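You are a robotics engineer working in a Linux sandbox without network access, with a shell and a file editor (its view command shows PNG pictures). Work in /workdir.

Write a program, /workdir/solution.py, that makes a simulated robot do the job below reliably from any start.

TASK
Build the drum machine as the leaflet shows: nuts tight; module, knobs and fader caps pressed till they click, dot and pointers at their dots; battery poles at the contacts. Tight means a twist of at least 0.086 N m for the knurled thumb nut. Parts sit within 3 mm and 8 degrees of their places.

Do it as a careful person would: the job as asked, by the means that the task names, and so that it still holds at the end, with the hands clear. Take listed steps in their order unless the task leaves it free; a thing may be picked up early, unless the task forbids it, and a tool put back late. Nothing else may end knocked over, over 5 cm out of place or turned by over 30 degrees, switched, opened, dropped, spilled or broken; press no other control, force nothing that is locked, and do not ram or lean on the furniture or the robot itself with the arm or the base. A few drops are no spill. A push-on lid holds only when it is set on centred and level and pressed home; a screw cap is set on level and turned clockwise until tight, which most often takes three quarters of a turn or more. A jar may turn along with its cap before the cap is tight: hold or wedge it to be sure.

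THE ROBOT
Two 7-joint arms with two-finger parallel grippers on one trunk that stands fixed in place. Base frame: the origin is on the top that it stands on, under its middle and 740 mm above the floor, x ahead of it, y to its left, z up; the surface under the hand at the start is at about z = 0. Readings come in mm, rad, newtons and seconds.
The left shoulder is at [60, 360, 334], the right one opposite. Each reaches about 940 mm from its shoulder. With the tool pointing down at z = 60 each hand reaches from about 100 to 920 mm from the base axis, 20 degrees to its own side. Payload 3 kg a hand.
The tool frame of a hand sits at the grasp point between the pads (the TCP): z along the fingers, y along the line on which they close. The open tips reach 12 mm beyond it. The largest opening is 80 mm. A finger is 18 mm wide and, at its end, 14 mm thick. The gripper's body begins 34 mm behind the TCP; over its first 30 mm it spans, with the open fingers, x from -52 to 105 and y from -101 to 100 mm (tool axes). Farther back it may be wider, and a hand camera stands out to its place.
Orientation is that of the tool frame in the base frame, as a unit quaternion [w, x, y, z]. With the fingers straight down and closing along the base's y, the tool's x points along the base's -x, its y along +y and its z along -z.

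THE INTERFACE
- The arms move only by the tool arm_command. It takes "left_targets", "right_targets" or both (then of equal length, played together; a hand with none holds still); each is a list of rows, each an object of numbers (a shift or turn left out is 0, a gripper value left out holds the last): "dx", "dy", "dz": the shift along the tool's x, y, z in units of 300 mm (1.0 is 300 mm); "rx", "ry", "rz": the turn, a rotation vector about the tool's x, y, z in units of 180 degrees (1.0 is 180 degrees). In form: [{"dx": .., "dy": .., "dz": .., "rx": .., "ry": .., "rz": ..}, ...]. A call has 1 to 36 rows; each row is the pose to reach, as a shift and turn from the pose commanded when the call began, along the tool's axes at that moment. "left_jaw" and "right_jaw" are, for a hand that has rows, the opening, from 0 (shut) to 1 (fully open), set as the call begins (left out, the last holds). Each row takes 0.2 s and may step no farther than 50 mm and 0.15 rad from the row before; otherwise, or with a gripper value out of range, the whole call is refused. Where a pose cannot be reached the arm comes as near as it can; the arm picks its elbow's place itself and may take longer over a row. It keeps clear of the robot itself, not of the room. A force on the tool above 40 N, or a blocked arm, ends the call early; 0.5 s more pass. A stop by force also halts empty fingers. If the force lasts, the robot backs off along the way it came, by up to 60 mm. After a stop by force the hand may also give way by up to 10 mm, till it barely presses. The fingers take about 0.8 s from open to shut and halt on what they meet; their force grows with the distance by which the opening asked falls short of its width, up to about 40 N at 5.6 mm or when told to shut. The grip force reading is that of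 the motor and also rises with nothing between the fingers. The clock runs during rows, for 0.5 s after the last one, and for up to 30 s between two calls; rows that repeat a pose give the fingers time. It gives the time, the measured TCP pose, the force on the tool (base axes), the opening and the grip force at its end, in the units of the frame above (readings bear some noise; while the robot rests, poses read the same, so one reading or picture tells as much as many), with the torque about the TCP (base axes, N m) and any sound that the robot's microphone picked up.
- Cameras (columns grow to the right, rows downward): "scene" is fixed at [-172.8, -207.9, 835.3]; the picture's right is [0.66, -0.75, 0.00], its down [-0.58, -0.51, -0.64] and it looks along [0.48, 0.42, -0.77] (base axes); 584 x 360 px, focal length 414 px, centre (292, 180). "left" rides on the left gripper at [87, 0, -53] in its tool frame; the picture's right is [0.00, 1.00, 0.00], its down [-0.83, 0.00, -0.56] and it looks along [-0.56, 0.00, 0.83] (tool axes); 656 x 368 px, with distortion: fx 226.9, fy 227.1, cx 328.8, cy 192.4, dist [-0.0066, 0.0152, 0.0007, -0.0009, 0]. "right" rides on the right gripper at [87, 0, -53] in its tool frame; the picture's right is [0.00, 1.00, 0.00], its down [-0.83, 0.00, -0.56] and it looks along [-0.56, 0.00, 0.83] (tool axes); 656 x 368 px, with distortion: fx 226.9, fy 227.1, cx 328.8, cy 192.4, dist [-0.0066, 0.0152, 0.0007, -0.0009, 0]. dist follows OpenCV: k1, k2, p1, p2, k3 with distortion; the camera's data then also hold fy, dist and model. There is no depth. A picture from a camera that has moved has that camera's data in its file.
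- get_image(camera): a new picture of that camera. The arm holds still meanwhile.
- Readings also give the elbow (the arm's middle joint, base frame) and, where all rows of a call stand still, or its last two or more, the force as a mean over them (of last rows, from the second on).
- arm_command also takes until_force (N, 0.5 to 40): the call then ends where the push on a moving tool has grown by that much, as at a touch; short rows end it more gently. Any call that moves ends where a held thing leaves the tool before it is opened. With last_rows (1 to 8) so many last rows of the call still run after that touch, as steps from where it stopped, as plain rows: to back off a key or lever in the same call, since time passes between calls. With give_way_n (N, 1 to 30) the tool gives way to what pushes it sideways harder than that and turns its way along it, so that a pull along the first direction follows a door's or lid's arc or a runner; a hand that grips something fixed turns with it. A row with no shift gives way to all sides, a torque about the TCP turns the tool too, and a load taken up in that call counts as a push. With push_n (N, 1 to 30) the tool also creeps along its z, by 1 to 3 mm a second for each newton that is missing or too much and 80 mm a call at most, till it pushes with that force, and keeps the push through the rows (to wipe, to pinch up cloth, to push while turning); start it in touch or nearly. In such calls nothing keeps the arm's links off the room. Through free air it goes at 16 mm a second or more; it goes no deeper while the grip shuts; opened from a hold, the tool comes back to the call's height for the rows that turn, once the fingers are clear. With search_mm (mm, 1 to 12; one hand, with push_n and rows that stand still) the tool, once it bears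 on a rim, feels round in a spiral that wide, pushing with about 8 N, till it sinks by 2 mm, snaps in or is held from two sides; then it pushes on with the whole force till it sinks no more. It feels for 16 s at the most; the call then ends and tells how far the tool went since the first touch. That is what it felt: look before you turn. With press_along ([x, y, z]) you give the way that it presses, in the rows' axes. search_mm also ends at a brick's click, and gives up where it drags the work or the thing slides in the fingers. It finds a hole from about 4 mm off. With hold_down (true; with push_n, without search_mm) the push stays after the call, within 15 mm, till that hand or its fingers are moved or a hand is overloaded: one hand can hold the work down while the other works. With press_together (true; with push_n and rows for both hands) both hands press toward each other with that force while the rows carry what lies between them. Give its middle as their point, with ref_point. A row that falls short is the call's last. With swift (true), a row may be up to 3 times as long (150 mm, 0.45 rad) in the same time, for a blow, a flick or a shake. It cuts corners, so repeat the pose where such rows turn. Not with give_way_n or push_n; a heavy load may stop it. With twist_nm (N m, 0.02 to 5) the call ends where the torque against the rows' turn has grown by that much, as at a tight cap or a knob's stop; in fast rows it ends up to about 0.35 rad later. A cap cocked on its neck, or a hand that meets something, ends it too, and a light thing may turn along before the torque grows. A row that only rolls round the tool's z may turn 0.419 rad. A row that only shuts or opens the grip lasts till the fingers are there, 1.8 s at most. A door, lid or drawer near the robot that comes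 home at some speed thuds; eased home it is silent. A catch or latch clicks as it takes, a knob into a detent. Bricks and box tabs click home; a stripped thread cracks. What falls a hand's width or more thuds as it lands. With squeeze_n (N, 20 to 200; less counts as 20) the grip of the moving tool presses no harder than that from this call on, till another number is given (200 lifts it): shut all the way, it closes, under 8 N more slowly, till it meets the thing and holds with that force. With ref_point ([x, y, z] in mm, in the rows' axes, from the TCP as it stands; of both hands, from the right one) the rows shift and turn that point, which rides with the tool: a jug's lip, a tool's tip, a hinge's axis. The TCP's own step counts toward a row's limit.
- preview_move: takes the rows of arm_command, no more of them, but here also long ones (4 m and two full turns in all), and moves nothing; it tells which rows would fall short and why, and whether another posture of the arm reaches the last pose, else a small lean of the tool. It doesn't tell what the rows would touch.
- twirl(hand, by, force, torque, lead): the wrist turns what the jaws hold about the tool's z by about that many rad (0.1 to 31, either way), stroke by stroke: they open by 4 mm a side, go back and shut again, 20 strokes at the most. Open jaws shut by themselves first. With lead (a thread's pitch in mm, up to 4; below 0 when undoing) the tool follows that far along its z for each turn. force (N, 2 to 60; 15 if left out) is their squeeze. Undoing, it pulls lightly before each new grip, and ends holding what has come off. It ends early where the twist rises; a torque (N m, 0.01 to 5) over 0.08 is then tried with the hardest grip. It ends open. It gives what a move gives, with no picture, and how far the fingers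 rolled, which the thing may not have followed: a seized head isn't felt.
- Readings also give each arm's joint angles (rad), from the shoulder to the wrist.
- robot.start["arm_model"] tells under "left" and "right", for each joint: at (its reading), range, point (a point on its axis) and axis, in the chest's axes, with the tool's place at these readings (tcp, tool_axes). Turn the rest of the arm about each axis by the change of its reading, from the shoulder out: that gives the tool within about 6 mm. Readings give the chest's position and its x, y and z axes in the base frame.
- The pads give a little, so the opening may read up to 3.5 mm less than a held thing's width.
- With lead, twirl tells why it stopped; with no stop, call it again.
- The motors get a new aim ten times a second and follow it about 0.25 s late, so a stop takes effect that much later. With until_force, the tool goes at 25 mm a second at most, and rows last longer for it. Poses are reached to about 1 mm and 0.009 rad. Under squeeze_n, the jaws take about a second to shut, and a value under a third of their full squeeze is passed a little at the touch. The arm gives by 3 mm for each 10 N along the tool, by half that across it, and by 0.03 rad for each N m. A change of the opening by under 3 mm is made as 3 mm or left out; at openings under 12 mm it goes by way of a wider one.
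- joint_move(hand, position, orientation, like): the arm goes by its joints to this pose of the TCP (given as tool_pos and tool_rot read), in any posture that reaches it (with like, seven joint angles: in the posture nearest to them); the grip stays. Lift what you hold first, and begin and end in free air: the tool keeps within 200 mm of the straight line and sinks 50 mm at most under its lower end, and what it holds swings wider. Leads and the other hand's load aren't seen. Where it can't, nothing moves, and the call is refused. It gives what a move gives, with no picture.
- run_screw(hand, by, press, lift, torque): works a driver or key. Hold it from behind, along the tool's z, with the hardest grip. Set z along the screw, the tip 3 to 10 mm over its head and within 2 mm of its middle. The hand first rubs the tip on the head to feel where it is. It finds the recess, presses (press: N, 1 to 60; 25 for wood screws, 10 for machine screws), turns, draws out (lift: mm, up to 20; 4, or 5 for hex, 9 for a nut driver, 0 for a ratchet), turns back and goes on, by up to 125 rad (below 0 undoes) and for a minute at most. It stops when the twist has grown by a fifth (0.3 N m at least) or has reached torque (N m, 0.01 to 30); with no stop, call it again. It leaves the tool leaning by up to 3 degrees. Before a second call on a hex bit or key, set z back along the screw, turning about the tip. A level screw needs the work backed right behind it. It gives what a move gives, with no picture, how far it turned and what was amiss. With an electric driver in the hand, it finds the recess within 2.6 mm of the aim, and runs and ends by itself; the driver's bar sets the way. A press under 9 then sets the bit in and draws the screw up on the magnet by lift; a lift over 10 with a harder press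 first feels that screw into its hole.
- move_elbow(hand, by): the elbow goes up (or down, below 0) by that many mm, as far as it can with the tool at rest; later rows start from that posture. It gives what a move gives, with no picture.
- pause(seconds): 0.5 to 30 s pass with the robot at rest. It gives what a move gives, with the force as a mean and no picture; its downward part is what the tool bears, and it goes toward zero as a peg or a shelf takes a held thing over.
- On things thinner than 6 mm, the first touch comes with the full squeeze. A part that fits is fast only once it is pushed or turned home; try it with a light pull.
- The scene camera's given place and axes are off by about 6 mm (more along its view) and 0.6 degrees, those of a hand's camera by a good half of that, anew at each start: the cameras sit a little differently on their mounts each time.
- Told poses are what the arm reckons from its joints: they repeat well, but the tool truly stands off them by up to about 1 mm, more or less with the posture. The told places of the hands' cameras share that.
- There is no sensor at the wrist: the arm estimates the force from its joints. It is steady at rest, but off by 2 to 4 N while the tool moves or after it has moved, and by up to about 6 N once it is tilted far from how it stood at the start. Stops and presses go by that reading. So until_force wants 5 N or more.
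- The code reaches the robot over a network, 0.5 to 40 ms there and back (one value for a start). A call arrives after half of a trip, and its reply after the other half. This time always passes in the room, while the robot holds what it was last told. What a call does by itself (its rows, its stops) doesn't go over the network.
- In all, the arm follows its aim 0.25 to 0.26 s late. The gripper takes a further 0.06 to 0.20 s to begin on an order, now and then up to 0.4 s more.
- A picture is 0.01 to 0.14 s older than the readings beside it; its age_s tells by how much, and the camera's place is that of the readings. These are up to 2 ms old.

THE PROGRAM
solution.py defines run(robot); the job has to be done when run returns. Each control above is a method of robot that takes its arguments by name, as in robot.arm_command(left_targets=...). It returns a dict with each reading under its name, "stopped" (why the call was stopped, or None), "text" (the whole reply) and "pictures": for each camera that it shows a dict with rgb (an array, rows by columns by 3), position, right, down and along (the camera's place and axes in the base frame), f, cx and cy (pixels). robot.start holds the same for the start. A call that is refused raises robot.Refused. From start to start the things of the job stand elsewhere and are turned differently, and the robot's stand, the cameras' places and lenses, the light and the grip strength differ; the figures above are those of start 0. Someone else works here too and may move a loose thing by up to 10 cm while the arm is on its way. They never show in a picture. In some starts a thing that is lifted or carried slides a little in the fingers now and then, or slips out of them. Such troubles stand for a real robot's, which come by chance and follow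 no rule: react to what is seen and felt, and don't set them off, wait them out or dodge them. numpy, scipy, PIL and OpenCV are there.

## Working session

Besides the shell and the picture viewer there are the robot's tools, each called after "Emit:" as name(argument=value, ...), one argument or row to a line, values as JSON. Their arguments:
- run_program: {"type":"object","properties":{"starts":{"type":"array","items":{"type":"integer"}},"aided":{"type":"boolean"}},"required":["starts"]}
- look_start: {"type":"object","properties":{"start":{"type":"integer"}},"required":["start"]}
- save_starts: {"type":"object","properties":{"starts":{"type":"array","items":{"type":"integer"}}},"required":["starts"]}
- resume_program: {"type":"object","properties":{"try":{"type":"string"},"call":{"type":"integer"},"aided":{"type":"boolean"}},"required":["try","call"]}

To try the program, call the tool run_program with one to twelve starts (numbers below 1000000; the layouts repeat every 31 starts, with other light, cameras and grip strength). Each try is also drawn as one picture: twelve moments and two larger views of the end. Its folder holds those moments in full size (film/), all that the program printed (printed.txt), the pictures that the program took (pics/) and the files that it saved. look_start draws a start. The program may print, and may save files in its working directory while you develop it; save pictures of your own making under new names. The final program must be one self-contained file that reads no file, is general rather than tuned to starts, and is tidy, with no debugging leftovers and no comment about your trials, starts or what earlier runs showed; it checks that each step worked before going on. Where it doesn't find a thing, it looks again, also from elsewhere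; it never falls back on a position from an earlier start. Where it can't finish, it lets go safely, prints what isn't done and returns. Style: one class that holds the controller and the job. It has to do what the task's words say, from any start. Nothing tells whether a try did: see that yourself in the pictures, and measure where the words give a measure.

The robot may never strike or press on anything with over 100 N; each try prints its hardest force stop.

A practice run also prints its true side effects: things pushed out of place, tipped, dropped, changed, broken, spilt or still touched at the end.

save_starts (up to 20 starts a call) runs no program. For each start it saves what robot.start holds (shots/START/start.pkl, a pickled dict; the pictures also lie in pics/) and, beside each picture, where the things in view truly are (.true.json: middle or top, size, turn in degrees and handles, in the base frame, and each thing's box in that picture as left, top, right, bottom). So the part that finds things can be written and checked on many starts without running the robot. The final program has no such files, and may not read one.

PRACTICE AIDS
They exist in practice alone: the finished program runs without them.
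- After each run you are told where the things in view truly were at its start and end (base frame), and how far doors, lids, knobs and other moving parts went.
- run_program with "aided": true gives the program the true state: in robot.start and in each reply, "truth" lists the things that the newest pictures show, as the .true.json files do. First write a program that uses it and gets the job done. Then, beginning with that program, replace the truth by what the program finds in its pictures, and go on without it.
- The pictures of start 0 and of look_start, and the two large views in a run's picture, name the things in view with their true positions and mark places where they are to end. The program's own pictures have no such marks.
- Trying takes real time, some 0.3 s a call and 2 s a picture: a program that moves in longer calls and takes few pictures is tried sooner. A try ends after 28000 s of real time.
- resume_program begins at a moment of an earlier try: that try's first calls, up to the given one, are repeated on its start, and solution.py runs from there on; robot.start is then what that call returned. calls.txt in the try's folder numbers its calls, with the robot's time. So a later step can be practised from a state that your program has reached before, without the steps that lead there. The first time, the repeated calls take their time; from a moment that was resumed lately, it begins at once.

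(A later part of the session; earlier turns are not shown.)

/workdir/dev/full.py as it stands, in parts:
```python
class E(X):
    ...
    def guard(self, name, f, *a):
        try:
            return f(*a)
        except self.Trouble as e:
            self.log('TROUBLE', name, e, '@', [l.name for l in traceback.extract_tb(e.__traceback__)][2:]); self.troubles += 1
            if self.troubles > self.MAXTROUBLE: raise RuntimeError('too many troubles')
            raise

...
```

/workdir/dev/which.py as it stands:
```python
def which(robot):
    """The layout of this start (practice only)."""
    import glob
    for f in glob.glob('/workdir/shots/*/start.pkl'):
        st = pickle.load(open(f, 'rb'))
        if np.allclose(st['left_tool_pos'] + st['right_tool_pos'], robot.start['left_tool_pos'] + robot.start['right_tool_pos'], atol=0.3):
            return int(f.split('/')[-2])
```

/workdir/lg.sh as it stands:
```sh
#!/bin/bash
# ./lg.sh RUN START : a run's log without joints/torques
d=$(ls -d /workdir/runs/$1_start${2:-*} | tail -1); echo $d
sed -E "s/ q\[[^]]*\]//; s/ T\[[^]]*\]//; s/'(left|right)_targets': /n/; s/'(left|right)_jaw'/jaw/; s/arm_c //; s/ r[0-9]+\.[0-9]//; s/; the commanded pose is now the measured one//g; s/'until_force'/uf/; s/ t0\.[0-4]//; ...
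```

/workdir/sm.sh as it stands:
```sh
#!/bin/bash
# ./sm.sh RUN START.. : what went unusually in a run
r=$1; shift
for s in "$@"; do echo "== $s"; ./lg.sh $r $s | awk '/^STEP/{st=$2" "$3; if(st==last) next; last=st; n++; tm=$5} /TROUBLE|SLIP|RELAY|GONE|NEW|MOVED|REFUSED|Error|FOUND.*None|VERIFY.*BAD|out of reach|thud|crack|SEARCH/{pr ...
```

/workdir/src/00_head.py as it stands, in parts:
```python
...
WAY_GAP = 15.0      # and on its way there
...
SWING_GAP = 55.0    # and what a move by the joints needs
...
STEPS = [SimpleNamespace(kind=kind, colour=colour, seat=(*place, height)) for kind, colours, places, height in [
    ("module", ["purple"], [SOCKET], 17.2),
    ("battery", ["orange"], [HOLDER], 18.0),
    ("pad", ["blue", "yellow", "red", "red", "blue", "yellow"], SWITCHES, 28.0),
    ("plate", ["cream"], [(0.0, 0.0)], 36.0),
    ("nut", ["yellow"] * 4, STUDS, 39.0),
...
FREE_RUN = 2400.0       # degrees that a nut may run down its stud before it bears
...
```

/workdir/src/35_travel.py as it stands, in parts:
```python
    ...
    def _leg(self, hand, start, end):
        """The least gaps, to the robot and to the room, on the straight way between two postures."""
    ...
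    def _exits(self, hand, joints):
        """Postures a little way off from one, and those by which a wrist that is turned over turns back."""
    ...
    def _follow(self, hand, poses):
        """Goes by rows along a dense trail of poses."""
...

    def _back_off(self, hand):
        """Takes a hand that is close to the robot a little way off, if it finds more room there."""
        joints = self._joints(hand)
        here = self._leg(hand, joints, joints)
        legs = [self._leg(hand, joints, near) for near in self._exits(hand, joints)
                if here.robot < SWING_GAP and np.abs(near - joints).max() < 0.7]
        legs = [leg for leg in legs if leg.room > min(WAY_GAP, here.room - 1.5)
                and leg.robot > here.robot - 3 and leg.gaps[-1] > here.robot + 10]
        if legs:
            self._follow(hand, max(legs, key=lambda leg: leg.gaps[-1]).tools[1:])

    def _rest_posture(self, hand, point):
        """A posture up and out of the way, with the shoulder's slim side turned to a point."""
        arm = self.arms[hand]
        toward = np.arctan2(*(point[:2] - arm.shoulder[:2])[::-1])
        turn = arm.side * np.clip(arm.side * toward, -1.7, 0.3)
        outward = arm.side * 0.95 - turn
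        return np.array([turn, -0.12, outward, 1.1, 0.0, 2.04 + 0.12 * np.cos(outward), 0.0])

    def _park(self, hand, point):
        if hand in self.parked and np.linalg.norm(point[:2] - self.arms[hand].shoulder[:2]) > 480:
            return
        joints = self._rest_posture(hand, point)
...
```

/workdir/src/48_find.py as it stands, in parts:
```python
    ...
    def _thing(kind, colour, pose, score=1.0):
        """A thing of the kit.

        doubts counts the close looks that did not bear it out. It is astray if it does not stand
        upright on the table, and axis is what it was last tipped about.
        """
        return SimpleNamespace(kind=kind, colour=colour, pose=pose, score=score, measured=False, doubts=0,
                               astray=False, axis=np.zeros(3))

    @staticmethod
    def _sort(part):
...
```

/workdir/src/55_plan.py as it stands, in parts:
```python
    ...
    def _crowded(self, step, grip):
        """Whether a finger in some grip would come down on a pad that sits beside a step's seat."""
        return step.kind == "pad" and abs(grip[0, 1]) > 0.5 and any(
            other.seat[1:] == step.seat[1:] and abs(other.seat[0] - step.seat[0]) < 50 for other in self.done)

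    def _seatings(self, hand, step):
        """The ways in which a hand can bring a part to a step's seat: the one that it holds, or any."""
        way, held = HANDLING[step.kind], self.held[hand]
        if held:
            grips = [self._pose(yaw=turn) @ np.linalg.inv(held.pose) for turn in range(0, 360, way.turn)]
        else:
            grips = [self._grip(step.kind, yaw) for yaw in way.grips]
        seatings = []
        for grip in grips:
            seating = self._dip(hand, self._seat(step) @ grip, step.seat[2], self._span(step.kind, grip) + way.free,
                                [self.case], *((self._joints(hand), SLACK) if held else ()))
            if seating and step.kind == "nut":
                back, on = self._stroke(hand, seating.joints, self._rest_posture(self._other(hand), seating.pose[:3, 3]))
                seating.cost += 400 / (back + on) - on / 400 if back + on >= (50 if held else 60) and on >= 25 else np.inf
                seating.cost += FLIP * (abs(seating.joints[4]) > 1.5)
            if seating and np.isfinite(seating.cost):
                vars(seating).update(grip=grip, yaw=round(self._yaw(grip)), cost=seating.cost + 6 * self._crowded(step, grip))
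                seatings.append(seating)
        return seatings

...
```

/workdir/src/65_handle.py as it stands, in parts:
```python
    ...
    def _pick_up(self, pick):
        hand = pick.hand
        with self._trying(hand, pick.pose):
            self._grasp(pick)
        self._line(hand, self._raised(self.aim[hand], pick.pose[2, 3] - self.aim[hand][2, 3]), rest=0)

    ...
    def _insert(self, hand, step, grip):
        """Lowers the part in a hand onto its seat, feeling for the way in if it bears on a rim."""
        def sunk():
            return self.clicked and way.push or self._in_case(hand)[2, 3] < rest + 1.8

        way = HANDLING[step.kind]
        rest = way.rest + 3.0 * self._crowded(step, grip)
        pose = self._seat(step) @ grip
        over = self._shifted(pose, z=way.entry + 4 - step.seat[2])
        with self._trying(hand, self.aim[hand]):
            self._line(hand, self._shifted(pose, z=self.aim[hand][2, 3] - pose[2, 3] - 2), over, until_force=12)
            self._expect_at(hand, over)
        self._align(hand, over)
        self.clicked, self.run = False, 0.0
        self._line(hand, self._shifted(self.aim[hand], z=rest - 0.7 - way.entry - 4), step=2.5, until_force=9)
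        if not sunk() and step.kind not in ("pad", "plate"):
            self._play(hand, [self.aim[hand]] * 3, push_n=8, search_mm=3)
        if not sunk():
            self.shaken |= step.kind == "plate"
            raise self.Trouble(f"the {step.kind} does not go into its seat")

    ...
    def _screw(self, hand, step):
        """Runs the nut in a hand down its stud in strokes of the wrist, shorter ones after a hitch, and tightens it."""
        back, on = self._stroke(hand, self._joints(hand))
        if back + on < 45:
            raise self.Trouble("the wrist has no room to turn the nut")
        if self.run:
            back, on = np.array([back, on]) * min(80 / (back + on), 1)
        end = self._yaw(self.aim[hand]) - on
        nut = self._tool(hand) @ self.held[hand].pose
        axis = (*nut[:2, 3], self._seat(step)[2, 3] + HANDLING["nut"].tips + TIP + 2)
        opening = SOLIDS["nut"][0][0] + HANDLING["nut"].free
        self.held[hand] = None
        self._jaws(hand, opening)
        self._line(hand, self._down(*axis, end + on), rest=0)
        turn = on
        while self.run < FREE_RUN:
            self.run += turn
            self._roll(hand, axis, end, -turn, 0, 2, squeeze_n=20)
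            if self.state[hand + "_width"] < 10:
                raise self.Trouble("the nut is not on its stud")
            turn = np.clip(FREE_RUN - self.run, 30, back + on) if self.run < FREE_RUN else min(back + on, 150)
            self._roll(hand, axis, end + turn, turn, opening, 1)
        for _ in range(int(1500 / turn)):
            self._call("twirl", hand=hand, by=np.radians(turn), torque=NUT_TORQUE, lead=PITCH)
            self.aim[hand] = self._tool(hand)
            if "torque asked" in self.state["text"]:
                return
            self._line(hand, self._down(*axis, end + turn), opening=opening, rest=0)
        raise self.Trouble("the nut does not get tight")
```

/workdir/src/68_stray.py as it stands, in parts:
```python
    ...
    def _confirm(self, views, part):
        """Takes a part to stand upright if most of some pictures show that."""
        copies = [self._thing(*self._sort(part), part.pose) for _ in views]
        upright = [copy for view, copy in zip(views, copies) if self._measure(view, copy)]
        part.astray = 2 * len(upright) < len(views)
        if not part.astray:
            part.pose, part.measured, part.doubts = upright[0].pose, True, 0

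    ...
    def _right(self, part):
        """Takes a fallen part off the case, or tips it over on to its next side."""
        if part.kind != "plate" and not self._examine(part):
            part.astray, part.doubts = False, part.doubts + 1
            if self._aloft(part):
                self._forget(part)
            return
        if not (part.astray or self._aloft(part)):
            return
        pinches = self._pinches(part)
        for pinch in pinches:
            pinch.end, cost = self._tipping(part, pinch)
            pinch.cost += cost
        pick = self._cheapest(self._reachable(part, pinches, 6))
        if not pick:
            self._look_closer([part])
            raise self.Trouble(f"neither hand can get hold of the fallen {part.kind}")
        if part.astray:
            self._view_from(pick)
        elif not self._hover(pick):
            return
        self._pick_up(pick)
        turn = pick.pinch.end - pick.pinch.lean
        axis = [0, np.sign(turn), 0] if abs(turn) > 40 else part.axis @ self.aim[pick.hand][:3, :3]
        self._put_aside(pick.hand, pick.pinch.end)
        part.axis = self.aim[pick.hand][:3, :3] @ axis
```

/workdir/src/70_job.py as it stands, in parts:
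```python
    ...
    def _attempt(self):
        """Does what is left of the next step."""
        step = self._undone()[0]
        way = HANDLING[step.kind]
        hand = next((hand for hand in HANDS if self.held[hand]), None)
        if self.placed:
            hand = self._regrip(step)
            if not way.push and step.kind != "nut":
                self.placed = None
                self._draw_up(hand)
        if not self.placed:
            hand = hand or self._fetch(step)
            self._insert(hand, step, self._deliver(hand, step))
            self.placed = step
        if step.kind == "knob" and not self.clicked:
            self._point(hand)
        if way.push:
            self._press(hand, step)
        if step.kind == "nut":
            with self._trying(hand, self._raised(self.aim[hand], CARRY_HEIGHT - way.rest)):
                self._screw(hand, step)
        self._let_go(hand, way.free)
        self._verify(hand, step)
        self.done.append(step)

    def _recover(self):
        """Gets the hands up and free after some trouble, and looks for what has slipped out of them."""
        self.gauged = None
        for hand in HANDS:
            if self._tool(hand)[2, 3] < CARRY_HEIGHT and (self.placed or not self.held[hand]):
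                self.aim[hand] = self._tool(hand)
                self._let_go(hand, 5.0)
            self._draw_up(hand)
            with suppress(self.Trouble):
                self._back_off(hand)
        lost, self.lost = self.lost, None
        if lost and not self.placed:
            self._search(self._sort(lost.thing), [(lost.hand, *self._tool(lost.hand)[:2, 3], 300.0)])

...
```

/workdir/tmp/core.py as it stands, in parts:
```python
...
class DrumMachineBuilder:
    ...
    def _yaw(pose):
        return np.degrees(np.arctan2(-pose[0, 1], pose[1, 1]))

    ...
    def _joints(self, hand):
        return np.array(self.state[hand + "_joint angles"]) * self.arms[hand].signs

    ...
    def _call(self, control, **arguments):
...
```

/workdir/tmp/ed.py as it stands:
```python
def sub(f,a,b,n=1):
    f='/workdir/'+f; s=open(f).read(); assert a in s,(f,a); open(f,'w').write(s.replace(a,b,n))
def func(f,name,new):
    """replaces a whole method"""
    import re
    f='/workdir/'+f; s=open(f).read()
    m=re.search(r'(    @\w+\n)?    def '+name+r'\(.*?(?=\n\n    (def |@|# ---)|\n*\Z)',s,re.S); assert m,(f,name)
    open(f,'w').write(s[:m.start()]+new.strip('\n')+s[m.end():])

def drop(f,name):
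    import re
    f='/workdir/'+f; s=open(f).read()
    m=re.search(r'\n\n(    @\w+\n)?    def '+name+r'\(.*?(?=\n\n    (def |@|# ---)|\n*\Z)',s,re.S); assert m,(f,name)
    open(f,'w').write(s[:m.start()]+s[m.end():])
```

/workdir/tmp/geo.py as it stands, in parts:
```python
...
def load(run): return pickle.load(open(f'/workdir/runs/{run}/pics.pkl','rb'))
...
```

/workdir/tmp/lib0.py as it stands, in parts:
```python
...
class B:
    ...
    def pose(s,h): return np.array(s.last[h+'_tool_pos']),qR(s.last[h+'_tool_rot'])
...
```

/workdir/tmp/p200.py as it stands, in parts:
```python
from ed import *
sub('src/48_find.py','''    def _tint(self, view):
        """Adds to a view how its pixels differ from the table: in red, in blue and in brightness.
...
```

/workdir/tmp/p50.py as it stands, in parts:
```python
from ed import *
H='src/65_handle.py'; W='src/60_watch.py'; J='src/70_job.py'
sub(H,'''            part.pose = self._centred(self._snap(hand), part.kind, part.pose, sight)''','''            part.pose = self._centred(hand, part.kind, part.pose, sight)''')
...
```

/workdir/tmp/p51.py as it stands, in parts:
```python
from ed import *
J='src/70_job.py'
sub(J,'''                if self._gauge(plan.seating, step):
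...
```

```bash
cd /workdir && grep -h "INSERTED pad" runs/04[78]_*/log.txt | awk '{print int($4+10.5)-10}' | sort -n | uniq -c; for d in runs/048_*; do awk '/INSERTED pad/{h=$4} /ONSEAT pad/{if(h>2) print FILENAME, h, $0}' $d/log.txt; done | cut -c1-150; grep -h -A1 "INSERTED pad" runs/04[78]_*/log.txt | grep -o " w[0-9.]* " | sort | uniq -c | sort -k2 | tr '\n' ' '
```

```text
     62 -1
     49 0
      1 1
      1 2
      2 3
      1 14
      1 15
      1 16
      2 18
      3  w32.3       10  w32.4       17  w32.5       30  w32.6        6  w32.7       29  w32.8       11  w32.9        8  w33.0        1  w35.8  
```

```bash
cd /workdir/tmp && cat > p201.py <<'EOF'
from ed import *
func('src/35_travel.py','_back_off','''
    def _back_off(self, hand):
        """Takes a hand that is close to the robot a little way off, by the roomiest way that the robot allows."""
        tried = []
        for _ in range(4):
            joints = self._joints(hand)
            here = self._leg(hand, joints, joints)
            legs = [self._leg(hand, joints, near) for near in self._exits(hand, joints)
                    if here.robot < SWING_GAP and np.abs(near - joints).max() < 0.7]
            legs = [leg for leg in legs if leg.room > min(WAY_GAP, here.room - 1.5) and leg.robot > here.robot - 3
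                    and leg.gaps[-1] > here.robot + 10
                    and all(np.linalg.norm(leg.tools[-1][:2, 3] - end) > 75 for end in tried)]
            if not legs:
                return
            way = max(legs, key=lambda leg: leg.gaps[-1]).tools[1:]
            tried.append(way[-1][:2, 3])
            try:
                return self._follow(hand, way)
            except self.Trouble:
                if self.lost or "would meet" not in self.state["text"]:
                    raise
''')
func('src/55_plan.py','_crowded','''
    def _crowding(self, step, grip):
        """By how much higher a pad is let go from some grip, as a finger comes over the pad beside it."""
        offsets = [np.subtract(other.seat, step.seat) for other in self.done if other.kind == step.kind == "pad"]
        return max([0.0] + [(49 - abs(offset @ grip[:3, 1])) / 2 for offset in offsets if abs(offset @ grip[:3, 0]) < 10])
''')
sub('src/55_plan.py','''                vars(seating).update(grip=grip, yaw=round(self._yaw(grip)), cost=seating.cost + 6 * self._crowded(step, grip))
''','''                seating.cost += 6 * (self._crowding(step, grip) > 2)
                seating.grip, seating.yaw = grip, round(self._yaw(grip))
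''')
sub('src/65_handle.py','3.0 * self._crowded(step, grip)','self._crowding(step, grip)')
sub('src/65_handle.py','''        for _ in range(int(1500 / turn)):
            self._call("twirl"''','''        for _ in range(int(1500 / turn)):
            self.run += turn
            self._call("twirl"''')
sub('src/48_find.py','''        doubts counts the close looks that did not bear it out. It is astray if it does not stand
        upright on the table, and axis is what it was last tipped about.
        """
        return SimpleNamespace(kind=kind, colour=colour, pose=pose, score=score, measured=False, doubts=0,
                               astray=False, axis=np.zeros(3))
''','''        doubts counts the close looks that did not bear it out. It is astray if it does not stand
        upright on the table, inverted if it is known to stand on its head though it looks upright,
        and axis is what it was last tipped about.
        """
        return SimpleNamespace(kind=kind, colour=colour, pose=pose, score=score, measured=False, doubts=0,
                               astray=False, inverted=False, axis=np.zeros(3))
''')
sub('src/68_stray.py','part.astray = 2 * len(upright) < len(views)','part.astray = part.inverted or 2 * len(upright) < len(views)')
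sub('src/68_stray.py','''        self._pick_up(pick)
        turn = pick.pinch.end - pick.pinch.lean
''','''        self._pick_up(pick)
        part.inverted = False
        turn = pick.pinch.end - pick.pinch.lean
''')
sub('src/70_job.py','''        """Does what is left of the next step."""
''','''        """Does what is left of the next step.

        A nut looks the same from both ends; if it has only spun on its stud, it is on its head.
        """
''')
sub('src/70_job.py','''            if not way.push and step.kind != "nut":
                self.placed = None
''','''            part = self.held[hand].thing
            part.astray = part.inverted = step.kind == "nut" and self.run > 2 * FREE_RUN
            if part.inverted or not way.push and step.kind != "nut":
                self.placed = None
''')
sub('dev/full.py','''            if self.troubles > self.MAXTROUBLE: raise''','''            if self.troubles > self.MAXTROUBLE or time.time() - self.t0 > 3000: raise''')
EOF
python3 p201.py && cd .. && grep -n "_crowded" src/*.py dev/full.py; ./build.sh dev/xlib.py dev/full.py
./lg.sh 048 230 | grep -n "STEP\|TROUBLE\|SLIP\|EXAM" | sed -n 10,40p | cut -c1-200; cat dev/e20.py dev/which.py
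```

```text
2523 solution.py
429:STEP 9 nut yellow t335 real 400 call 231
444:TROUBLE attempt the nut slipped out of the fingers @ ['_fetch', '_pick_up', '_pick_up', '_line', '_play', '_call', '_call']
445:SLIP nut from [244.14 -80.53] at [242.9 -80.4 90. ]
455:STEP 9 nut yellow t349 real 417 call 241
516:STEP 10 nut yellow t455 real 576 call 281
588:TROUBLE attempt the nut does not get tight @ ['_screw']
591:STEP 10 nut yellow t672 real 866 call 341
652:TROUBLE attempt the nut does not get tight @ ['_screw']
655:STEP 10 nut yellow t882 real 1147 call 394
718:TROUBLE attempt the nut does not get tight @ ['_screw']
721:STEP 10 nut yellow t1103 real 1483 call 449
788:TROUBLE attempt the nut does not get tight @ ['_screw']
791:STEP 10 nut yellow t1339 real 1818 call 508
804:TROUBLE attempt no hand comes over the nut @ ['_regrip', '_regrip']
805:STEP 10 nut yellow t1353 real 1834 call 516
873:TROUBLE attempt the nut does not get tight @ ['_screw']
876:STEP 10 nut yellow t1573 real 2195 call 576
951:TROUBLE attempt the nut does not get tight @ ['_screw']
954:STEP 10 nut yellow t1818 real 2585 call 643
1031:TROUBLE attempt the nut does not get tight @ ['_screw']
1034:STEP 10 nut yellow t2066 real 2979 call 712
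1119:TROUBLE attempt the nut does not get tight @ ['_screw']
1122:STEP 10 nut yellow t2337 real 3267 call 789
1213:TROUBLE attempt the nut does not get tight @ ['_screw']
1216:STEP 10 nut yellow t2627 real 3722 call 872
1319:TROUBLE attempt the nut does not get tight @ ['_screw']
1322:STEP 10 nut yellow t2940 real 4137 call 967
1433:TROUBLE attempt the nut does not get tight @ ['_screw']
1436:STEP 10 nut yellow t3279 real 4697 call 1070
1569:TROUBLE attempt the nut does not get tight @ ['_screw']
1572:STEP 10 nut yellow t3673 real 5224 call 1195


class E20(E):
    """Lets parts fall over the case on purpose, to practise getting them back."""
    MAXTROUBLE = 1000
    LIMIT = 1500

    def main(self):
        s = which(self.robot); self.rng = np.random.default_rng(s + SEED)
        keep, self.drops = PLANS[s]
        self.ids = {id(st): i for i, st in enumerate(STEPS)}
        STEPS[:] = [STEPS[i] for i in keep]
        self._complete(self._survey)
        while self._undone() and time.time() - self.t0 < self.LIMIT:
            step = self._undone()[0]; self.troubles = 0; self.MAXTROUBLE = 5 + self.drops.get(self.ids[id(step)], 0)
            try:
                self._complete(self._attempt)
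            except Exception:
                self.log('GIVEUP', step.kind, traceback.format_exc()[-400:]); STEPS.remove(step); self.MAXTROUBLE = 1000
                self.placed = None; self.lost = None
                for h in HANDS:
                    if self.held[h]: self._put_aside(h)
                    self._draw_up(h)
                if step.kind == 'plate': break
            self.barred, self.placed, self.misgivings = [], None, 0

    def _deliver(self, hand, step):
        i = self.ids[id(step)]
        if self.drops.get(i, 0) > 0 and not self.held[hand].thing.astray:
            self.drops[i] -= 1
            seating = self._cheapest(self._seatings(hand, step))
            for _ in range(20):
                x, y = self.rng.uniform(-1, 1, 2) * ([110, 85] if step.kind != 'plate' else [90, 70] if self.drops[i] else [8, 8])
                pose = self._shifted(self.case.pose @ self._pose(x, y, CARRY_HEIGHT, self.rng.uniform(-30, 30) * (step.kind != 'plate' or self.drops[i])) @ seating.grip)
                goal = self._reach(hand, [pose], *self._carried(hand), near=self._joints(hand), other_joints=self._rest_posture(self._other(hand), pose[:3, 3]))
                if goal and goal.cost < 6: break
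            self._take_over(hand, pose[:3, 3]); self._travel(goal)
            self.log('DROP', step.kind, round(x), round(y))
            held = self.held[hand]; self.held[hand] = None
            self._jaws(hand, held.width + 4)
            self._jaws(hand, 0)
            self.lost = SimpleNamespace(thing=held.thing, hand=hand); self.shaken = True
            raise self.Trouble('dropped on purpose')
        return super()._deliver(hand, step)


SEED = 0
EARLY = (range(8), {0: 3, 1: 3, 2: 1, 4: 1, 6: 1, 7: 2})
LATE = ([2, 3, 4, 5, 6, 7, 8, 9, 13, 14, 17], {8: 2, 9: 2, 13: 2, 14: 1, 17: 2})
PLANS = {14: EARLY, 2: EARLY, 3: LATE, 6: LATE}
JOB = E20


def which(robot):
    """The layout of this start (practice only)."""
    import glob
    for f in glob.glob('/workdir/shots/*/start.pkl'):
        st = pickle.load(open(f, 'rb'))
        if np.allclose(st['left_tool_pos'] + st['right_tool_pos'], robot.start['left_tool_pos'] + robot.start['right_tool_pos'], atol=0.3):
            return int(f.split('/')[-2])
```

```bash
cd /workdir/tmp && python3 - <<'EOF'
from ed import *
sub('src/70_job.py','''            part.astray = part.inverted = step.kind == "nut" and self.run > 2 * FREE_RUN
''','''            part.inverted = step.kind == "nut" and self.run > 2 * FREE_RUN
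            part.astray |= part.inverted
''')
EOF
cd .. && cat > dev/e22.py <<'EOF'


class E22(E):
    """In two layouts: stands a nut on its head on purpose, to practise getting it back."""

    def _arrange(self):
        if which(self.robot) not in (5, 9):
            return super()._arrange()
        self.steps = STEPS[8:10]
        nuts = sorted((p for p in self.loose if p.kind == 'nut'), key=lambda p: np.linalg.norm(p.pose[:2, 3] - [380, -50]))
        nuts[0].astray = nuts[0].inverted = True
        for p in nuts[1:]: p.doubts = 1


JOB = E22
EOF
./build.sh dev/xlib.py dev/which.py dev/full.py dev/e22.py; ls shots | tr '\n' ' '; python3 -c "print([(s,s%31) for s in (230,236,238,246,247,264,253,257)])"
```

```text
2548 solution.py
0 1 10 11 12 13 14 15 16 17 18 19 2 20 21 22 23 24 25 26 27 28 29 3 30 4 5 6 7 8 9 [(230, 13), (236, 19), (238, 21), (246, 29), (247, 30), (264, 16), (253, 5), (257, 9)]
```

```bash
cd /workdir && for d in runs/042_start124 runs/046_start155 shots/0; do python3 -c "
import json,sys
print(json.load(open('$d/pics/000_left.json'))['position'], json.load(open('$d/pics/000_right.json'))['position'])"; done
```

```text
[365.2, 497.0, 366.2] [508.1, 36.0, 338.9]
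[374.9, 487.8, 365.1] [469.0, 66.5, 407.9]
[305.1, 475.6, 360.3] [435.3, 56.3, 315.5]
```

Emit:
run_program(
  starts=[5,9,236,238,230,246,247,264],
  aided=true,
)

```text
start 5: the program ran to its end; ended at 884 s after 364 calls; force stops 0; side effects: none; picture: runs/049_start5/film.png
truly, at the start (base frame, mm): drum machine case middle [310.0, 31.0, 26.0], turned -90.0 degrees; square battery middle [477.0, 198.0, 9.0], turned 57.0 degrees; red drum pad middle [259.0, -200.0, 9.0], turned -8.0 degrees; blue drum pad middle [153.0, -231.0, 9.0], turned 45.0 degrees; yellow drum pad middle [148.0, -18.0, 9.0], turned 89.0 degrees; blue drum pad middle [235.0, -140.0, 9.0], turned 112.0 degrees; yellow drum pad middle [344.0, -243.0, 9.0], turned -2.0 degrees; red drum pad middle [527.0, -225.0, 9.0], turned 11.0 degrees; face plate middle [275.0, 324.0, 9.0], turned -35.0 degrees; sound module middle [539.0, 363.0, 8.0], turned -86.0 degrees; knurled thumb nut middle [315.0, -161.0, 6.0], turned 88.0 degrees; knurled thumb nut middle [536.0, -362.0, 6.0], turned 61.0 degrees; knurled thumb nut middle [281.0, -261.0, 6.0], turned 92.0 degrees; knurled thumb nut middle [375.0, -163.0, 6.0], turned 127.0 degrees; black pointer knob middle [481.0, 4.0, 9.0], turned 19.0 degrees; teal pointer knob middle [451.0, -274.0, 9.0], turned 102.0 degrees
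truly, at the end (base frame, mm): drum machine case middle [310.0, 29.0, 26.0], turned -91.0 degrees; square battery middle [477.0, 198.0, 9.0], turned 57.0 degrees; red drum pad middle [259.0, -200.0, 9.0], turned -8.0 degrees; blue drum pad middle [153.0, -231.0, 9.0], turned 45.0 degrees; yellow drum pad middle [148.0, -18.0, 9.0], turned 89.0 degrees; blue drum pad middle [235.0, -140.0, 9.0], turned 112.0 degrees; yellow drum pad middle [344.0, -243.0, 9.0], turned -2.0 degrees; red drum pad middle [527.0, -225.0, 9.0], turned 11.0 degrees; face plate middle [310.0, 29.0, 45.0], turned -90.0 degrees; sound module middle [539.0, 363.0, 8.0], turned -86.0 degrees; knurled thumb nut middle [315.0, -161.0, 6.0], turned 88.0 degrees; knurled thumb nut middle [536.0, -362.0, 6.0], turned 61.0 degrees; knurled thumb nut middle [281.0, -261.0, 6.0], turned 92.0 degrees; knurled thumb nut middle [386.0, 121.0, 45.0], turned 74.0 degrees; black pointer knob middle [481.0, 4.0, 9.0], turned 19.0 degrees; teal pointer knob middle [451.0, -274.0, 9.0], turned 102.0 degrees

start 9: the program ran to its end; ended at 1001 s after 391 calls; force stops 0; side effects: none; picture: runs/049_start9/film.png
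truly, at the start (base frame, mm): drum machine case middle [209.0, 112.0, 26.0], turned -148.0 degrees; square battery middle [422.0, 185.0, 9.0], turned 164.0 degrees; red drum pad middle [280.0, -73.0, 9.0], turned -117.0 degrees; blue drum pad middle [380.0, -237.0, 9.0], turned 146.0 degrees; yellow drum pad middle [220.0, -171.0, 9.0], turned 123.0 degrees; blue drum pad middle [410.0, -23.0, 9.0], turned 33.0 degrees; yellow drum pad middle [108.0, -91.0, 9.0], turned 40.0 degrees; red drum pad middle [416.0, 103.0, 9.0], turned -23.0 degrees; face plate middle [254.0, 414.0, 9.0], turned -128.0 degrees; sound module middle [470.0, 370.0, 8.0], turned -143.0 degrees; knurled thumb nut middle [500.0, -261.0, 6.0], turned -118.0 degrees; knurled thumb nut middle [254.0, -270.0, 6.0], turned 23.0 degrees; knurled thumb nut middle [165.0, -202.0, 6.0], turned -30.0 degrees; knurled thumb nut middle [587.0, -115.0, 6.0], turned 64.0 degrees; black pointer knob middle [299.0, -143.0, 9.0], turned -57.0 degrees; teal pointer knob middle [446.0, -79.0, 9.0], turned -73.0 degrees
truly, at the end (base frame, mm): drum machine case middle [210.0, 113.0, 26.0], turned -147.0 degrees; square battery middle [422.0, 185.0, 9.0], turned 164.0 degrees; red drum pad middle [280.0, -73.0, 9.0], turned -117.0 degrees; blue drum pad middle [380.0, -237.0, 9.0], turned 146.0 degrees; yellow drum pad middle [220.0, -171.0, 9.0], turned 123.0 degrees; blue drum pad middle [410.0, -23.0, 9.0], turned 33.0 degrees; yellow drum pad middle [108.0, -91.0, 9.0], turned 40.0 degrees; red drum pad middle [416.0, 103.0, 9.0], turned -23.0 degrees; face plate middle [210.0, 113.0, 45.0], turned -147.0 degrees; sound module middle [470.0, 370.0, 8.0], turned -143.0 degrees; knurled thumb nut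 middle [500.0, -261.0, 6.0], turned -118.0 degrees; knurled thumb nut middle [254.0, -270.0, 6.0], turned 23.0 degrees; knurled thumb nut middle [165.0, -202.0, 6.0], turned -30.0 degrees; knurled thumb nut middle [328.0, 99.0, 45.0], turned 51.0 degrees; black pointer knob middle [299.0, -143.0, 9.0], turned -57.0 degrees; teal pointer knob middle [446.0, -79.0, 9.0], turned -73.0 degrees

start 236: the program ran to its end; ended at 1244 s after 693 calls; force stops 0; side effects: none; picture: runs/049_start236/film.png
truly, at the start (base frame, mm): drum machine case middle [320.0, 85.0, 26.0], turned -90.0 degrees; square battery middle [458.0, 414.0, 9.0], turned -85.0 degrees; red drum pad middle [172.0, 123.0, 9.0], turned -15.0 degrees; yellow drum pad middle [146.0, 17.0, 9.0], turned 95.0 degrees; blue drum pad middle [440.0, -249.0, 9.0], turned -127.0 degrees; yellow drum pad middle [231.0, -88.0, 9.0], turned 152.0 degrees; red drum pad middle [222.0, -250.0, 9.0], turned 122.0 degrees; face plate middle [260.0, 418.0, 9.0], turned 177.0 degrees; sound module middle [494.0, 219.0, 8.0], turned -117.0 degrees; knurled thumb nut middle [448.0, 168.0, 6.0], turned -166.0 degrees; knurled thumb nut middle [469.0, -79.0, 6.0], turned 145.0 degrees; black pointer knob middle [359.0, -123.0, 9.0], turned 16.0 degrees; teal pointer knob middle [306.0, -117.0, 9.0], turned -125.0 degrees; black pointer knob middle [410.0, -126.0, 9.0], turned -138.0 degrees; teal pointer knob middle [281.0, -290.0, 9.0], turned 154.0 degrees; fader cap middle [499.0, 64.0, 7.0], turned 38.0 degrees
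truly, at the end (base frame, mm): drum machine case middle [320.0, 85.0, 26.0], turned -91.0 degrees; red drum pad middle [257.0, 128.0, 37.0], turned -1.0 degrees; blue drum pad middle [256.0, 85.0, 37.0], turned -90.0 degrees; yellow drum pad middle [256.0, 42.0, 37.0], turned 179.0 degrees; blue drum pad middle [303.0, 128.0, 37.0], turned -90.0 degrees; yellow drum pad middle [302.0, 85.0, 37.0], turned 180.0 degrees; red drum pad middle [302.0, 42.0, 37.0], turned 180.0 degrees; face plate middle [320.0, 85.0, 45.0], turned -90.0 degrees; knurled thumb nut middle [246.0, 177.0, 45.0], turned -18.0 degrees; knurled thumb nut middle [244.0, -7.0, 45.0], turned 24.0 degrees; knurled thumb nut middle [394.0, -8.0, 45.0], turned 150.0 degrees; knurled thumb nut middle [396.0, 176.0, 45.0], turned -29.0 degrees; black pointer knob middle [388.0, 66.0, 49.0], turned -90.0 degrees; teal pointer knob middle [388.0, 102.0, 49.0], turned -92.0 degrees; black pointer knob middle [388.0, 138.0, 49.0], turned -92.0 degrees; teal pointer knob middle [387.0, 30.0, 49.0], turned -95.0 degrees

start 238: the program ran to its end; ended at 1115 s after 625 calls; force stops 0; side effects: none; picture: runs/049_start238/film.png
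truly, at the start (base frame, mm): drum machine case middle [353.0, -9.0, 26.0], turned -174.0 degrees; square battery middle [474.0, 180.0, 9.0], turned 73.0 degrees; red drum pad middle [179.0, -11.0, 9.0], turned 97.0 degrees; blue drum pad middle [231.0, -232.0, 9.0], turned -175.0 degrees; yellow drum pad middle [366.0, -250.0, 9.0], turned -81.0 degrees; blue drum pad middle [238.0, -343.0, 9.0], turned 158.0 degrees; yellow drum pad middle [532.0, -209.0, 9.0], turned 138.0 degrees; red drum pad middle [208.0, 144.0, 9.0], turned -128.0 degrees; face plate middle [302.0, 301.0, 9.0], turned -174.0 degrees; sound module middle [495.0, 297.0, 8.0], turned 47.0 degrees; knurled thumb nut middle [335.0, -199.0, 6.0], turned 66.0 degrees; knurled thumb nut middle [183.0, -252.0, 6.0], turned -45.0 degrees; knurled thumb nut middle [606.0, -284.0, 6.0], turned 169.0 degrees; black pointer knob middle [346.0, -139.0, 9.0], turned 88.0 degrees; teal pointer knob middle [434.0, -282.0, 9.0], turned 152.0 degrees; black pointer knob middle [417.0, -189.0, 9.0], turned -103.0 degrees
truly, at the end (base frame, mm): drum machine case middle [351.0, -7.0, 26.0], turned -174.0 degrees; red drum pad middle [307.0, 7.0, 37.0], turned 96.0 degrees; blue drum pad middle [392.0, 15.0, 37.0], turned -174.0 degrees; yellow drum pad middle [349.0, 11.0, 37.0], turned -84.0 degrees; blue drum pad middle [344.0, 57.0, 37.0], turned -174.0 degrees; yellow drum pad middle [302.0, 52.0, 37.0], turned 95.0 degrees; red drum pad middle [387.0, 61.0, 37.0], turned -174.0 degrees; face plate middle [352.0, -7.0, 45.0], turned -174.0 degrees; knurled thumb nut middle [252.0, 58.0, 45.0], turned 137.0 degrees; knurled thumb nut middle [267.0, -91.0, 45.0], turned 87.0 degrees; knurled thumb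 nut middle [435.0, 77.0, 45.0], turned 84.0 degrees; knurled thumb nut middle [450.0, -73.0, 45.0], turned -179.0 degrees; black pointer knob middle [340.0, -77.0, 49.0], turned -175.0 degrees; teal pointer knob middle [304.0, -81.0, 49.0], turned -176.0 degrees; black pointer knob middle [412.0, -69.0, 49.0], turned -173.0 degrees; teal pointer knob middle [376.0, -73.0, 49.0], turned -175.0 degrees

start 230: the program ran to its end; ended at 1612 s after 808 calls; force stops 1, the hardest at 40 N; side effects: none; picture: runs/049_start230/film.png
truly, at the start (base frame, mm): drum machine case middle [302.0, 85.0, 26.0], turned -93.0 degrees; square battery middle [454.0, 369.0, 9.0], turned -50.0 degrees; red drum pad middle [127.0, 8.0, 9.0], turned -91.0 degrees; blue drum pad middle [291.0, -98.0, 9.0], turned 172.0 degrees; yellow drum pad middle [172.0, -177.0, 9.0], turned -73.0 degrees; blue drum pad middle [582.0, -155.0, 9.0], turned 83.0 degrees; yellow drum pad middle [481.0, -13.0, 9.0], turned -101.0 degrees; red drum pad middle [472.0, 161.0, 9.0], turned -167.0 degrees; face plate middle [273.0, 419.0, 9.0], turned -138.0 degrees; sound module middle [445.0, 245.0, 8.0], turned -1.0 degrees; knurled thumb nut middle [495.0, 108.0, 6.0], turned -173.0 degrees; knurled thumb nut middle [270.0, -147.0, 6.0], turned 170.0 degrees; black pointer knob middle [401.0, -137.0, 9.0], turned -98.0 degrees; teal pointer knob middle [520.0, -123.0, 9.0], turned 19.0 degrees; fader cap middle [477.0, -133.0, 7.0], turned 55.0 degrees; drum machine leaflet middle [625.0, 130.0, 133.0], turned -89.0 degrees
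truly, at the end (base frame, mm): drum machine case middle [302.0, 84.0, 26.0], turned -94.0 degrees; red drum pad middle [241.0, 131.0, 37.0], turned -93.0 degrees; blue drum pad middle [287.0, 128.0, 37.0], turned 177.0 degrees; yellow drum pad middle [284.0, 85.0, 37.0], turned -4.0 degrees; blue drum pad middle [238.0, 88.0, 37.0], turned 86.0 degrees; yellow drum pad middle [235.0, 45.0, 37.0], turned -4.0 degrees; red drum pad middle [281.0, 42.0, 37.0], turned 86.0 degrees; face plate middle [302.0, 84.0, 45.0], turned -94.0 degrees; knurled thumb nut middle [371.0, -13.0, 45.0], turned -173.0 degrees; knurled thumb nut middle [233.0, 180.0, 45.0], turned 31.0 degrees; knurled thumb nut middle [383.0, 170.0, 45.0], turned -67.0 degrees; knurled thumb nut middle [221.0, -3.0, 45.0], turned 152.0 degrees; black pointer knob middle [373.0, 133.0, 49.0], turned -97.0 degrees; teal pointer knob middle [371.0, 97.0, 49.0], turned -94.0 degrees; black pointer knob middle [368.0, 61.0, 49.0], turned -97.0 degrees; teal pointer knob middle [366.0, 25.0, 49.0], turned -95.0 degrees

start 246: the program ran to its end; ended at 1103 s after 607 calls; force stops 0; side effects: none; picture: runs/049_start246/film.png
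truly, at the start (base frame, mm): drum machine case middle [332.0, 206.0, 26.0], turned -87.0 degrees; square battery middle [448.0, 566.0, 9.0], turned -103.0 degrees; red drum pad middle [212.0, -169.0, 9.0], turned -129.0 degrees; blue drum pad middle [120.0, -147.0, 9.0], turned -149.0 degrees; yellow drum pad middle [142.0, 29.0, 9.0], turned 18.0 degrees; blue drum pad middle [489.0, 95.0, 9.0], turned -99.0 degrees; yellow drum pad middle [241.0, 33.0, 9.0], turned 174.0 degrees; red drum pad middle [198.0, -89.0, 9.0], turned 88.0 degrees; face plate middle [283.0, 533.0, 9.0], turned -2.0 degrees; sound module middle [468.0, 305.0, 8.0], turned 20.0 degrees; knurled thumb nut middle [594.0, -116.0, 6.0], turned -175.0 degrees; knurled thumb nut middle [278.0, -11.0, 6.0], turned -172.0 degrees; knurled thumb nut middle [393.0, -159.0, 6.0], turned -68.0 degrees; black pointer knob middle [345.0, -9.0, 9.0], turned -108.0 degrees; teal pointer knob middle [274.0, -104.0, 9.0], turned 95.0 degrees; black pointer knob middle [385.0, -115.0, 9.0], turned -95.0 degrees
truly, at the end (base frame, mm): drum machine case middle [331.0, 204.0, 26.0], turned -88.0 degrees; red drum pad middle [265.0, 244.0, 37.0], turned -88.0 degrees; blue drum pad middle [267.0, 202.0, 37.0], turned -88.0 degrees; yellow drum pad middle [269.0, 159.0, 37.0], turned -88.0 degrees; blue drum pad middle [311.0, 247.0, 37.0], turned -87.0 degrees; yellow drum pad middle [313.0, 204.0, 37.0], turned -178.0 degrees; red drum pad middle [315.0, 160.0, 37.0], turned 92.0 degrees; face plate middle [331.0, 204.0, 45.0], turned -87.0 degrees; knurled thumb nut middle [260.0, 109.0, 45.0], turned -62.0 degrees; knurled thumb nut middle [402.0, 299.0, 45.0], turned 171.0 degrees; knurled thumb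 nut middle [410.0, 115.0, 45.0], turned 33.0 degrees; black pointer knob middle [397.0, 261.0, 49.0], turned -88.0 degrees; teal pointer knob middle [398.0, 225.0, 49.0], turned -90.0 degrees; black pointer knob middle [400.0, 189.0, 49.0], turned -90.0 degrees; teal pointer knob middle [401.0, 153.0, 49.0], turned -89.0 degrees; fader cap middle [315.0, 291.0, 47.0], turned 93.0 degrees

start 247: the program ran to its end; ended at 1132 s after 651 calls; force stops 0; side effects: none; picture: runs/049_start247/film.png
truly, at the start (base frame, mm): drum machine case middle [315.0, 52.0, 26.0], turned -92.0 degrees; square battery middle [570.0, 316.0, 9.0], turned -49.0 degrees; red drum pad middle [458.0, -36.0, 9.0], turned 4.0 degrees; blue drum pad middle [282.0, -224.0, 9.0], turned 50.0 degrees; blue drum pad middle [315.0, -157.0, 9.0], turned 81.0 degrees; yellow drum pad middle [123.0, -4.0, 9.0], turned 175.0 degrees; face plate middle [219.0, 346.0, 9.0], turned -90.0 degrees; sound module middle [483.0, 213.0, 8.0], turned 136.0 degrees; knurled thumb nut middle [485.0, 99.0, 6.0], turned 25.0 degrees; knurled thumb nut middle [197.0, -204.0, 6.0], turned 54.0 degrees; knurled thumb nut middle [490.0, -163.0, 6.0], turned 118.0 degrees; knurled thumb nut middle [365.0, -299.0, 6.0], turned 85.0 degrees; teal pointer knob middle [382.0, -241.0, 9.0], turned -69.0 degrees; black pointer knob middle [452.0, -177.0, 9.0], turned -88.0 degrees; teal pointer knob middle [302.0, -303.0, 9.0], turned 152.0 degrees; fader cap middle [533.0, -258.0, 7.0], turned 173.0 degrees
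truly, at the end (base frame, mm): drum machine case middle [314.0, 50.0, 26.0], turned -92.0 degrees; red drum pad middle [294.0, 8.0, 37.0], turned -92.0 degrees; blue drum pad middle [250.0, 53.0, 37.0], turned 88.0 degrees; yellow drum pad middle [296.0, 51.0, 37.0], turned 88.0 degrees; blue drum pad middle [297.0, 94.0, 37.0], turned 88.0 degrees; yellow drum pad middle [248.0, 10.0, 37.0], turned 178.0 degrees; red drum pad middle [252.0, 96.0, 37.0], turned 178.0 degrees; face plate middle [314.0, 50.0, 45.0], turned -92.0 degrees; knurled thumb nut middle [235.0, -39.0, 45.0], turned -149.0 degrees; knurled thumb nut middle [385.0, -44.0, 45.0], turned 175.0 degrees; knurled thumb nut middle [392.0, 140.0, 45.0], turned -88.0 degrees; knurled thumb nut middle [242.0, 145.0, 45.0], turned 148.0 degrees; black pointer knob middle [384.0, 102.0, 49.0], turned -92.0 degrees; teal pointer knob middle [382.0, 66.0, 49.0], turned -94.0 degrees; black pointer knob middle [381.0, 30.0, 49.0], turned -93.0 degrees; teal pointer knob middle [380.0, -6.0, 49.0], turned -94.0 degrees

start 264: the program ran to its end; ended at 1390 s after 780 calls; force stops 0; side effects: none; picture: runs/049_start264/film.png
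truly, at the start (base frame, mm): drum machine case middle [314.0, -26.0, 26.0], turned -82.0 degrees; square battery middle [482.0, 86.0, 9.0], turned -117.0 degrees; red drum pad middle [357.0, -260.0, 9.0], turned -65.0 degrees; blue drum pad middle [526.0, -336.0, 9.0], turned 127.0 degrees; yellow drum pad middle [470.0, 19.0, 9.0], turned 84.0 degrees; blue drum pad middle [197.0, -329.0, 9.0], turned 139.0 degrees; yellow drum pad middle [481.0, -95.0, 9.0], turned 41.0 degrees; red drum pad middle [190.0, -235.0, 9.0], turned -69.0 degrees; face plate middle [295.0, 256.0, 9.0], turned -146.0 degrees; sound module middle [494.0, 246.0, 8.0], turned -65.0 degrees; knurled thumb nut middle [114.0, -188.0, 6.0], turned -61.0 degrees; knurled thumb nut middle [263.0, -256.0, 6.0], turned 3.0 degrees; knurled thumb nut middle [277.0, -192.0, 6.0], turned 73.0 degrees; knurled thumb nut middle [183.0, -398.0, 6.0], turned 75.0 degrees; black pointer knob middle [341.0, -188.0, 9.0], turned 29.0 degrees; teal pointer knob middle [260.0, -300.0, 9.0], turned 19.0 degrees
truly, at the end (base frame, mm): drum machine case middle [313.0, -25.0, 26.0], turned -82.0 degrees; red drum pad middle [301.0, -69.0, 37.0], turned -83.0 degrees; blue drum pad middle [289.0, 15.0, 37.0], turned -172.0 degrees; yellow drum pad middle [255.0, -76.0, 37.0], turned 8.0 degrees; blue drum pad middle [250.0, -33.0, 37.0], turned -173.0 degrees; yellow drum pad middle [295.0, -27.0, 37.0], turned 98.0 degrees; red drum pad middle [244.0, 9.0, 37.0], turned -82.0 degrees; face plate middle [313.0, -24.0, 45.0], turned -82.0 degrees; knurled thumb nut middle [400.0, -106.0, 45.0], turned 9.0 degrees; knurled thumb nut middle [251.0, -126.0, 45.0], turned 109.0 degrees; knurled thumb nut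 middle [375.0, 77.0, 45.0], turned 151.0 degrees; knurled thumb nut middle [226.0, 56.0, 45.0], turned 95.0 degrees; black pointer knob middle [373.0, 38.0, 49.0], turned -81.0 degrees; teal pointer knob middle [378.0, 2.0, 49.0], turned -80.0 degrees; black pointer knob middle [383.0, -33.0, 49.0], turned -83.0 degrees; teal pointer knob middle [388.0, -69.0, 49.0], turned -79.0 degrees
```

```bash
cd /workdir; W=150 ./sm.sh 049 5 9 236 238 230 246 247 264 | grep -v 'MOVED\|RELAY\|REFUSED joint' | sed -E 's/@.*//' | uniq -c; cat runs/049_*/printed.txt
```

```text
      1 == 5
      2 [1 nut] TROUBLE attempt the nut does not get tight 
      1 [1 nut] TROUBLE attempt the nut has to be taken anew 
      1 last step 1 nut t136 real time 1482 cpu 34 calls 364
      1 == 9
      2 [1 nut] TROUBLE attempt the nut does not get tight 
      1 [1 nut] TROUBLE attempt the nut has to be taken anew 
      1 last step 1 nut t147 real time 1705 cpu 40 calls 391
      1 == 236
      1 [1 battery] TROUBLE attempt the fingers did not shut on the battery 
      1 [1 battery] GONE battery orange [456.93 415.36]
      1 [1 battery] NEW battery orange [523.92 391.07] 0.81
      1 [4 pad] NEW knob black [172.64 96.27] 0.67
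      1 [5 pad] GONE knob black [172.64 96.27]
      1 last step 18 cap t1195 real time 2392 cpu 76 calls 693
      1 == 238
      1 [6 pad] TROUBLE attempt the left hand did not arrive: stopped in row 3 (left hand): the arm was blocked (arm near the other arm) 
      1 [7 pad] TROUBLE attempt the pad slipped out of the fingers 
      1 [7 pad] SLIP pad from [531.57 -208.39] at [519.4 -256.2 96.3]
      1 [7 pad] SEARCH ('pad', 'yellow') [('left', np.float64(519.4), np.float64(-256.2), 300.0)]
      1 [7 pad] NEW pad yellow [514.44 -235.06] 0.92
      1 last step 18 cap t1080 real time 2183 cpu 61 calls 619
      1 == 230
      1 [8 plate] TROUBLE attempt the plate does not go into its seat 
      1 [8 plate] TROUBLE attempt the plate has to be taken anew 
      1 [9 nut]  REFUSED arm_command {n2} the nut slipped out of the fingers
      1 [9 nut] TROUBLE attempt the nut slipped out of the fingers 
      1 [9 nut] SLIP nut from [243.68 -79.97] at [243.5 -79.5 90.4]
      1 [9 nut] SEARCH ('nut', 'yellow') [('right', np.float64(243.4), np.float64(-79.4), 300.0)]
      1 [9 nut] NEW nut yellow [189.65 -47.67] 0.91
      1 [9 nut]  REFUSED arm_command {n2} the nut slipped out of the fingers
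      1 [9 nut] TROUBLE attempt the nut slipped out of the fingers 
      1 [9 nut] SLIP nut from [353.58 -199.21] at [353. -200.1 90.5]
      1 [9 nut] SEARCH ('nut', 'yellow') [('right', np.float64(353.4), np.float64(-199.7), 300.0)]
      1 [9 nut] NEW nut yellow [406.17 -157.74] 0.92
      2 [9 nut] TROUBLE attempt the nut does not get tight 
      1 [9 nut] TROUBLE attempt the nut has to be taken anew 
      1 last step 18 cap t1576 real time 3040 cpu 65 calls 804
      1 == 246
      1 last step 18 cap t1074 real time 2182 cpu 57 calls 607
      1 == 247
      1 [1 battery] TROUBLE attempt the battery slipped out of the fingers 
      1 [1 battery] SLIP battery from [567.62 317.66] at [489.7 235.2 119.3]
      1 [1 battery] SEARCH ('battery', 'orange') [('left', np.float64(489.7), np.float64(235.2), 300.0)]
      1 [1 battery] NEW battery orange [492.63 222.59] 0.75
      1 [12 nut]  #448 l {uf: 12, n3} -> [241.2 145.1 78.8] y-32.2 F[0.0, -1.4, 0.5] w16.6 g39.7 t811 left hand out of reach, approached as far as the arm can
      1 [12 nut] TROUBLE attempt the left hand did not arrive: it fell short 
      1 [12 nut]  #456 l {uf: 12, n3} -> [242.2 145.2 75.2] y-90.2 F[1.5, -0.9, 1.0] w16.6 g40.1 t820 left hand out of reach, approached as far as the arm can
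      1 [12 nut] TROUBLE attempt the left hand did not arrive: it fell short 
      1 [12 nut] TROUBLE attempt the nut has to be taken anew 
      1 last step 18 cap t1090 real time 2209 cpu 65 calls 645
      1 == 264
      1 [8 plate] SEARCH ('plate', 'cream') ()
      1 [8 plate] FOUND plate None
      1 [8 plate] TROUBLE attempt the right hand did not arrive: it fell short 
      1 [8 plate] TROUBLE attempt the plate has to be taken anew 
      1 [12 nut]  #424 l {n2} -> [271.7 -380.5 123.2] y172.1 F[1.4, 0.4, 0.6] w36.8 g0.0 t814 left hand out of reach, approached as far as the arm can: row 1 
      1 [12 nut]  #426 l {n2} -> [263.6 -386.5 119.4] y157.7 F[2.4, 0.6, 0.3] w36.8 g0.0 t817 left hand out of reach, approached as far as the arm can: row 1 
      1 [12 nut]  #427 l {n3} -> [263.6 -386.5 119.4] y157.7 F[2.4, 0.4, 0.3] w36.8 g0.1 t818 left hand out of reach, approached as far as the arm can: row 1 
      1 [12 nut]  #433 l {n8} -> [276.3 -397.3 149.9] y21.4 t1.1 F[1.9, 0.6, -0.3] w36.8 g0.1 t831 left hand out of reach, approached as far as the arm can: r
      1 [12 nut]  #437 l {n9} -> [263.7 -388. 109. ] y-119.7 t1.5 F[0.8, -0.1, -0.8] w36.8 g0.1 t839 left hand out of reach, approached as far as the arm can:
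      6 [12 nut] TROUBLE attempt neither hand can bring the nut to its seat 
      1 last step 18 cap t1357 real time 2513 cpu 85 calls 765
```

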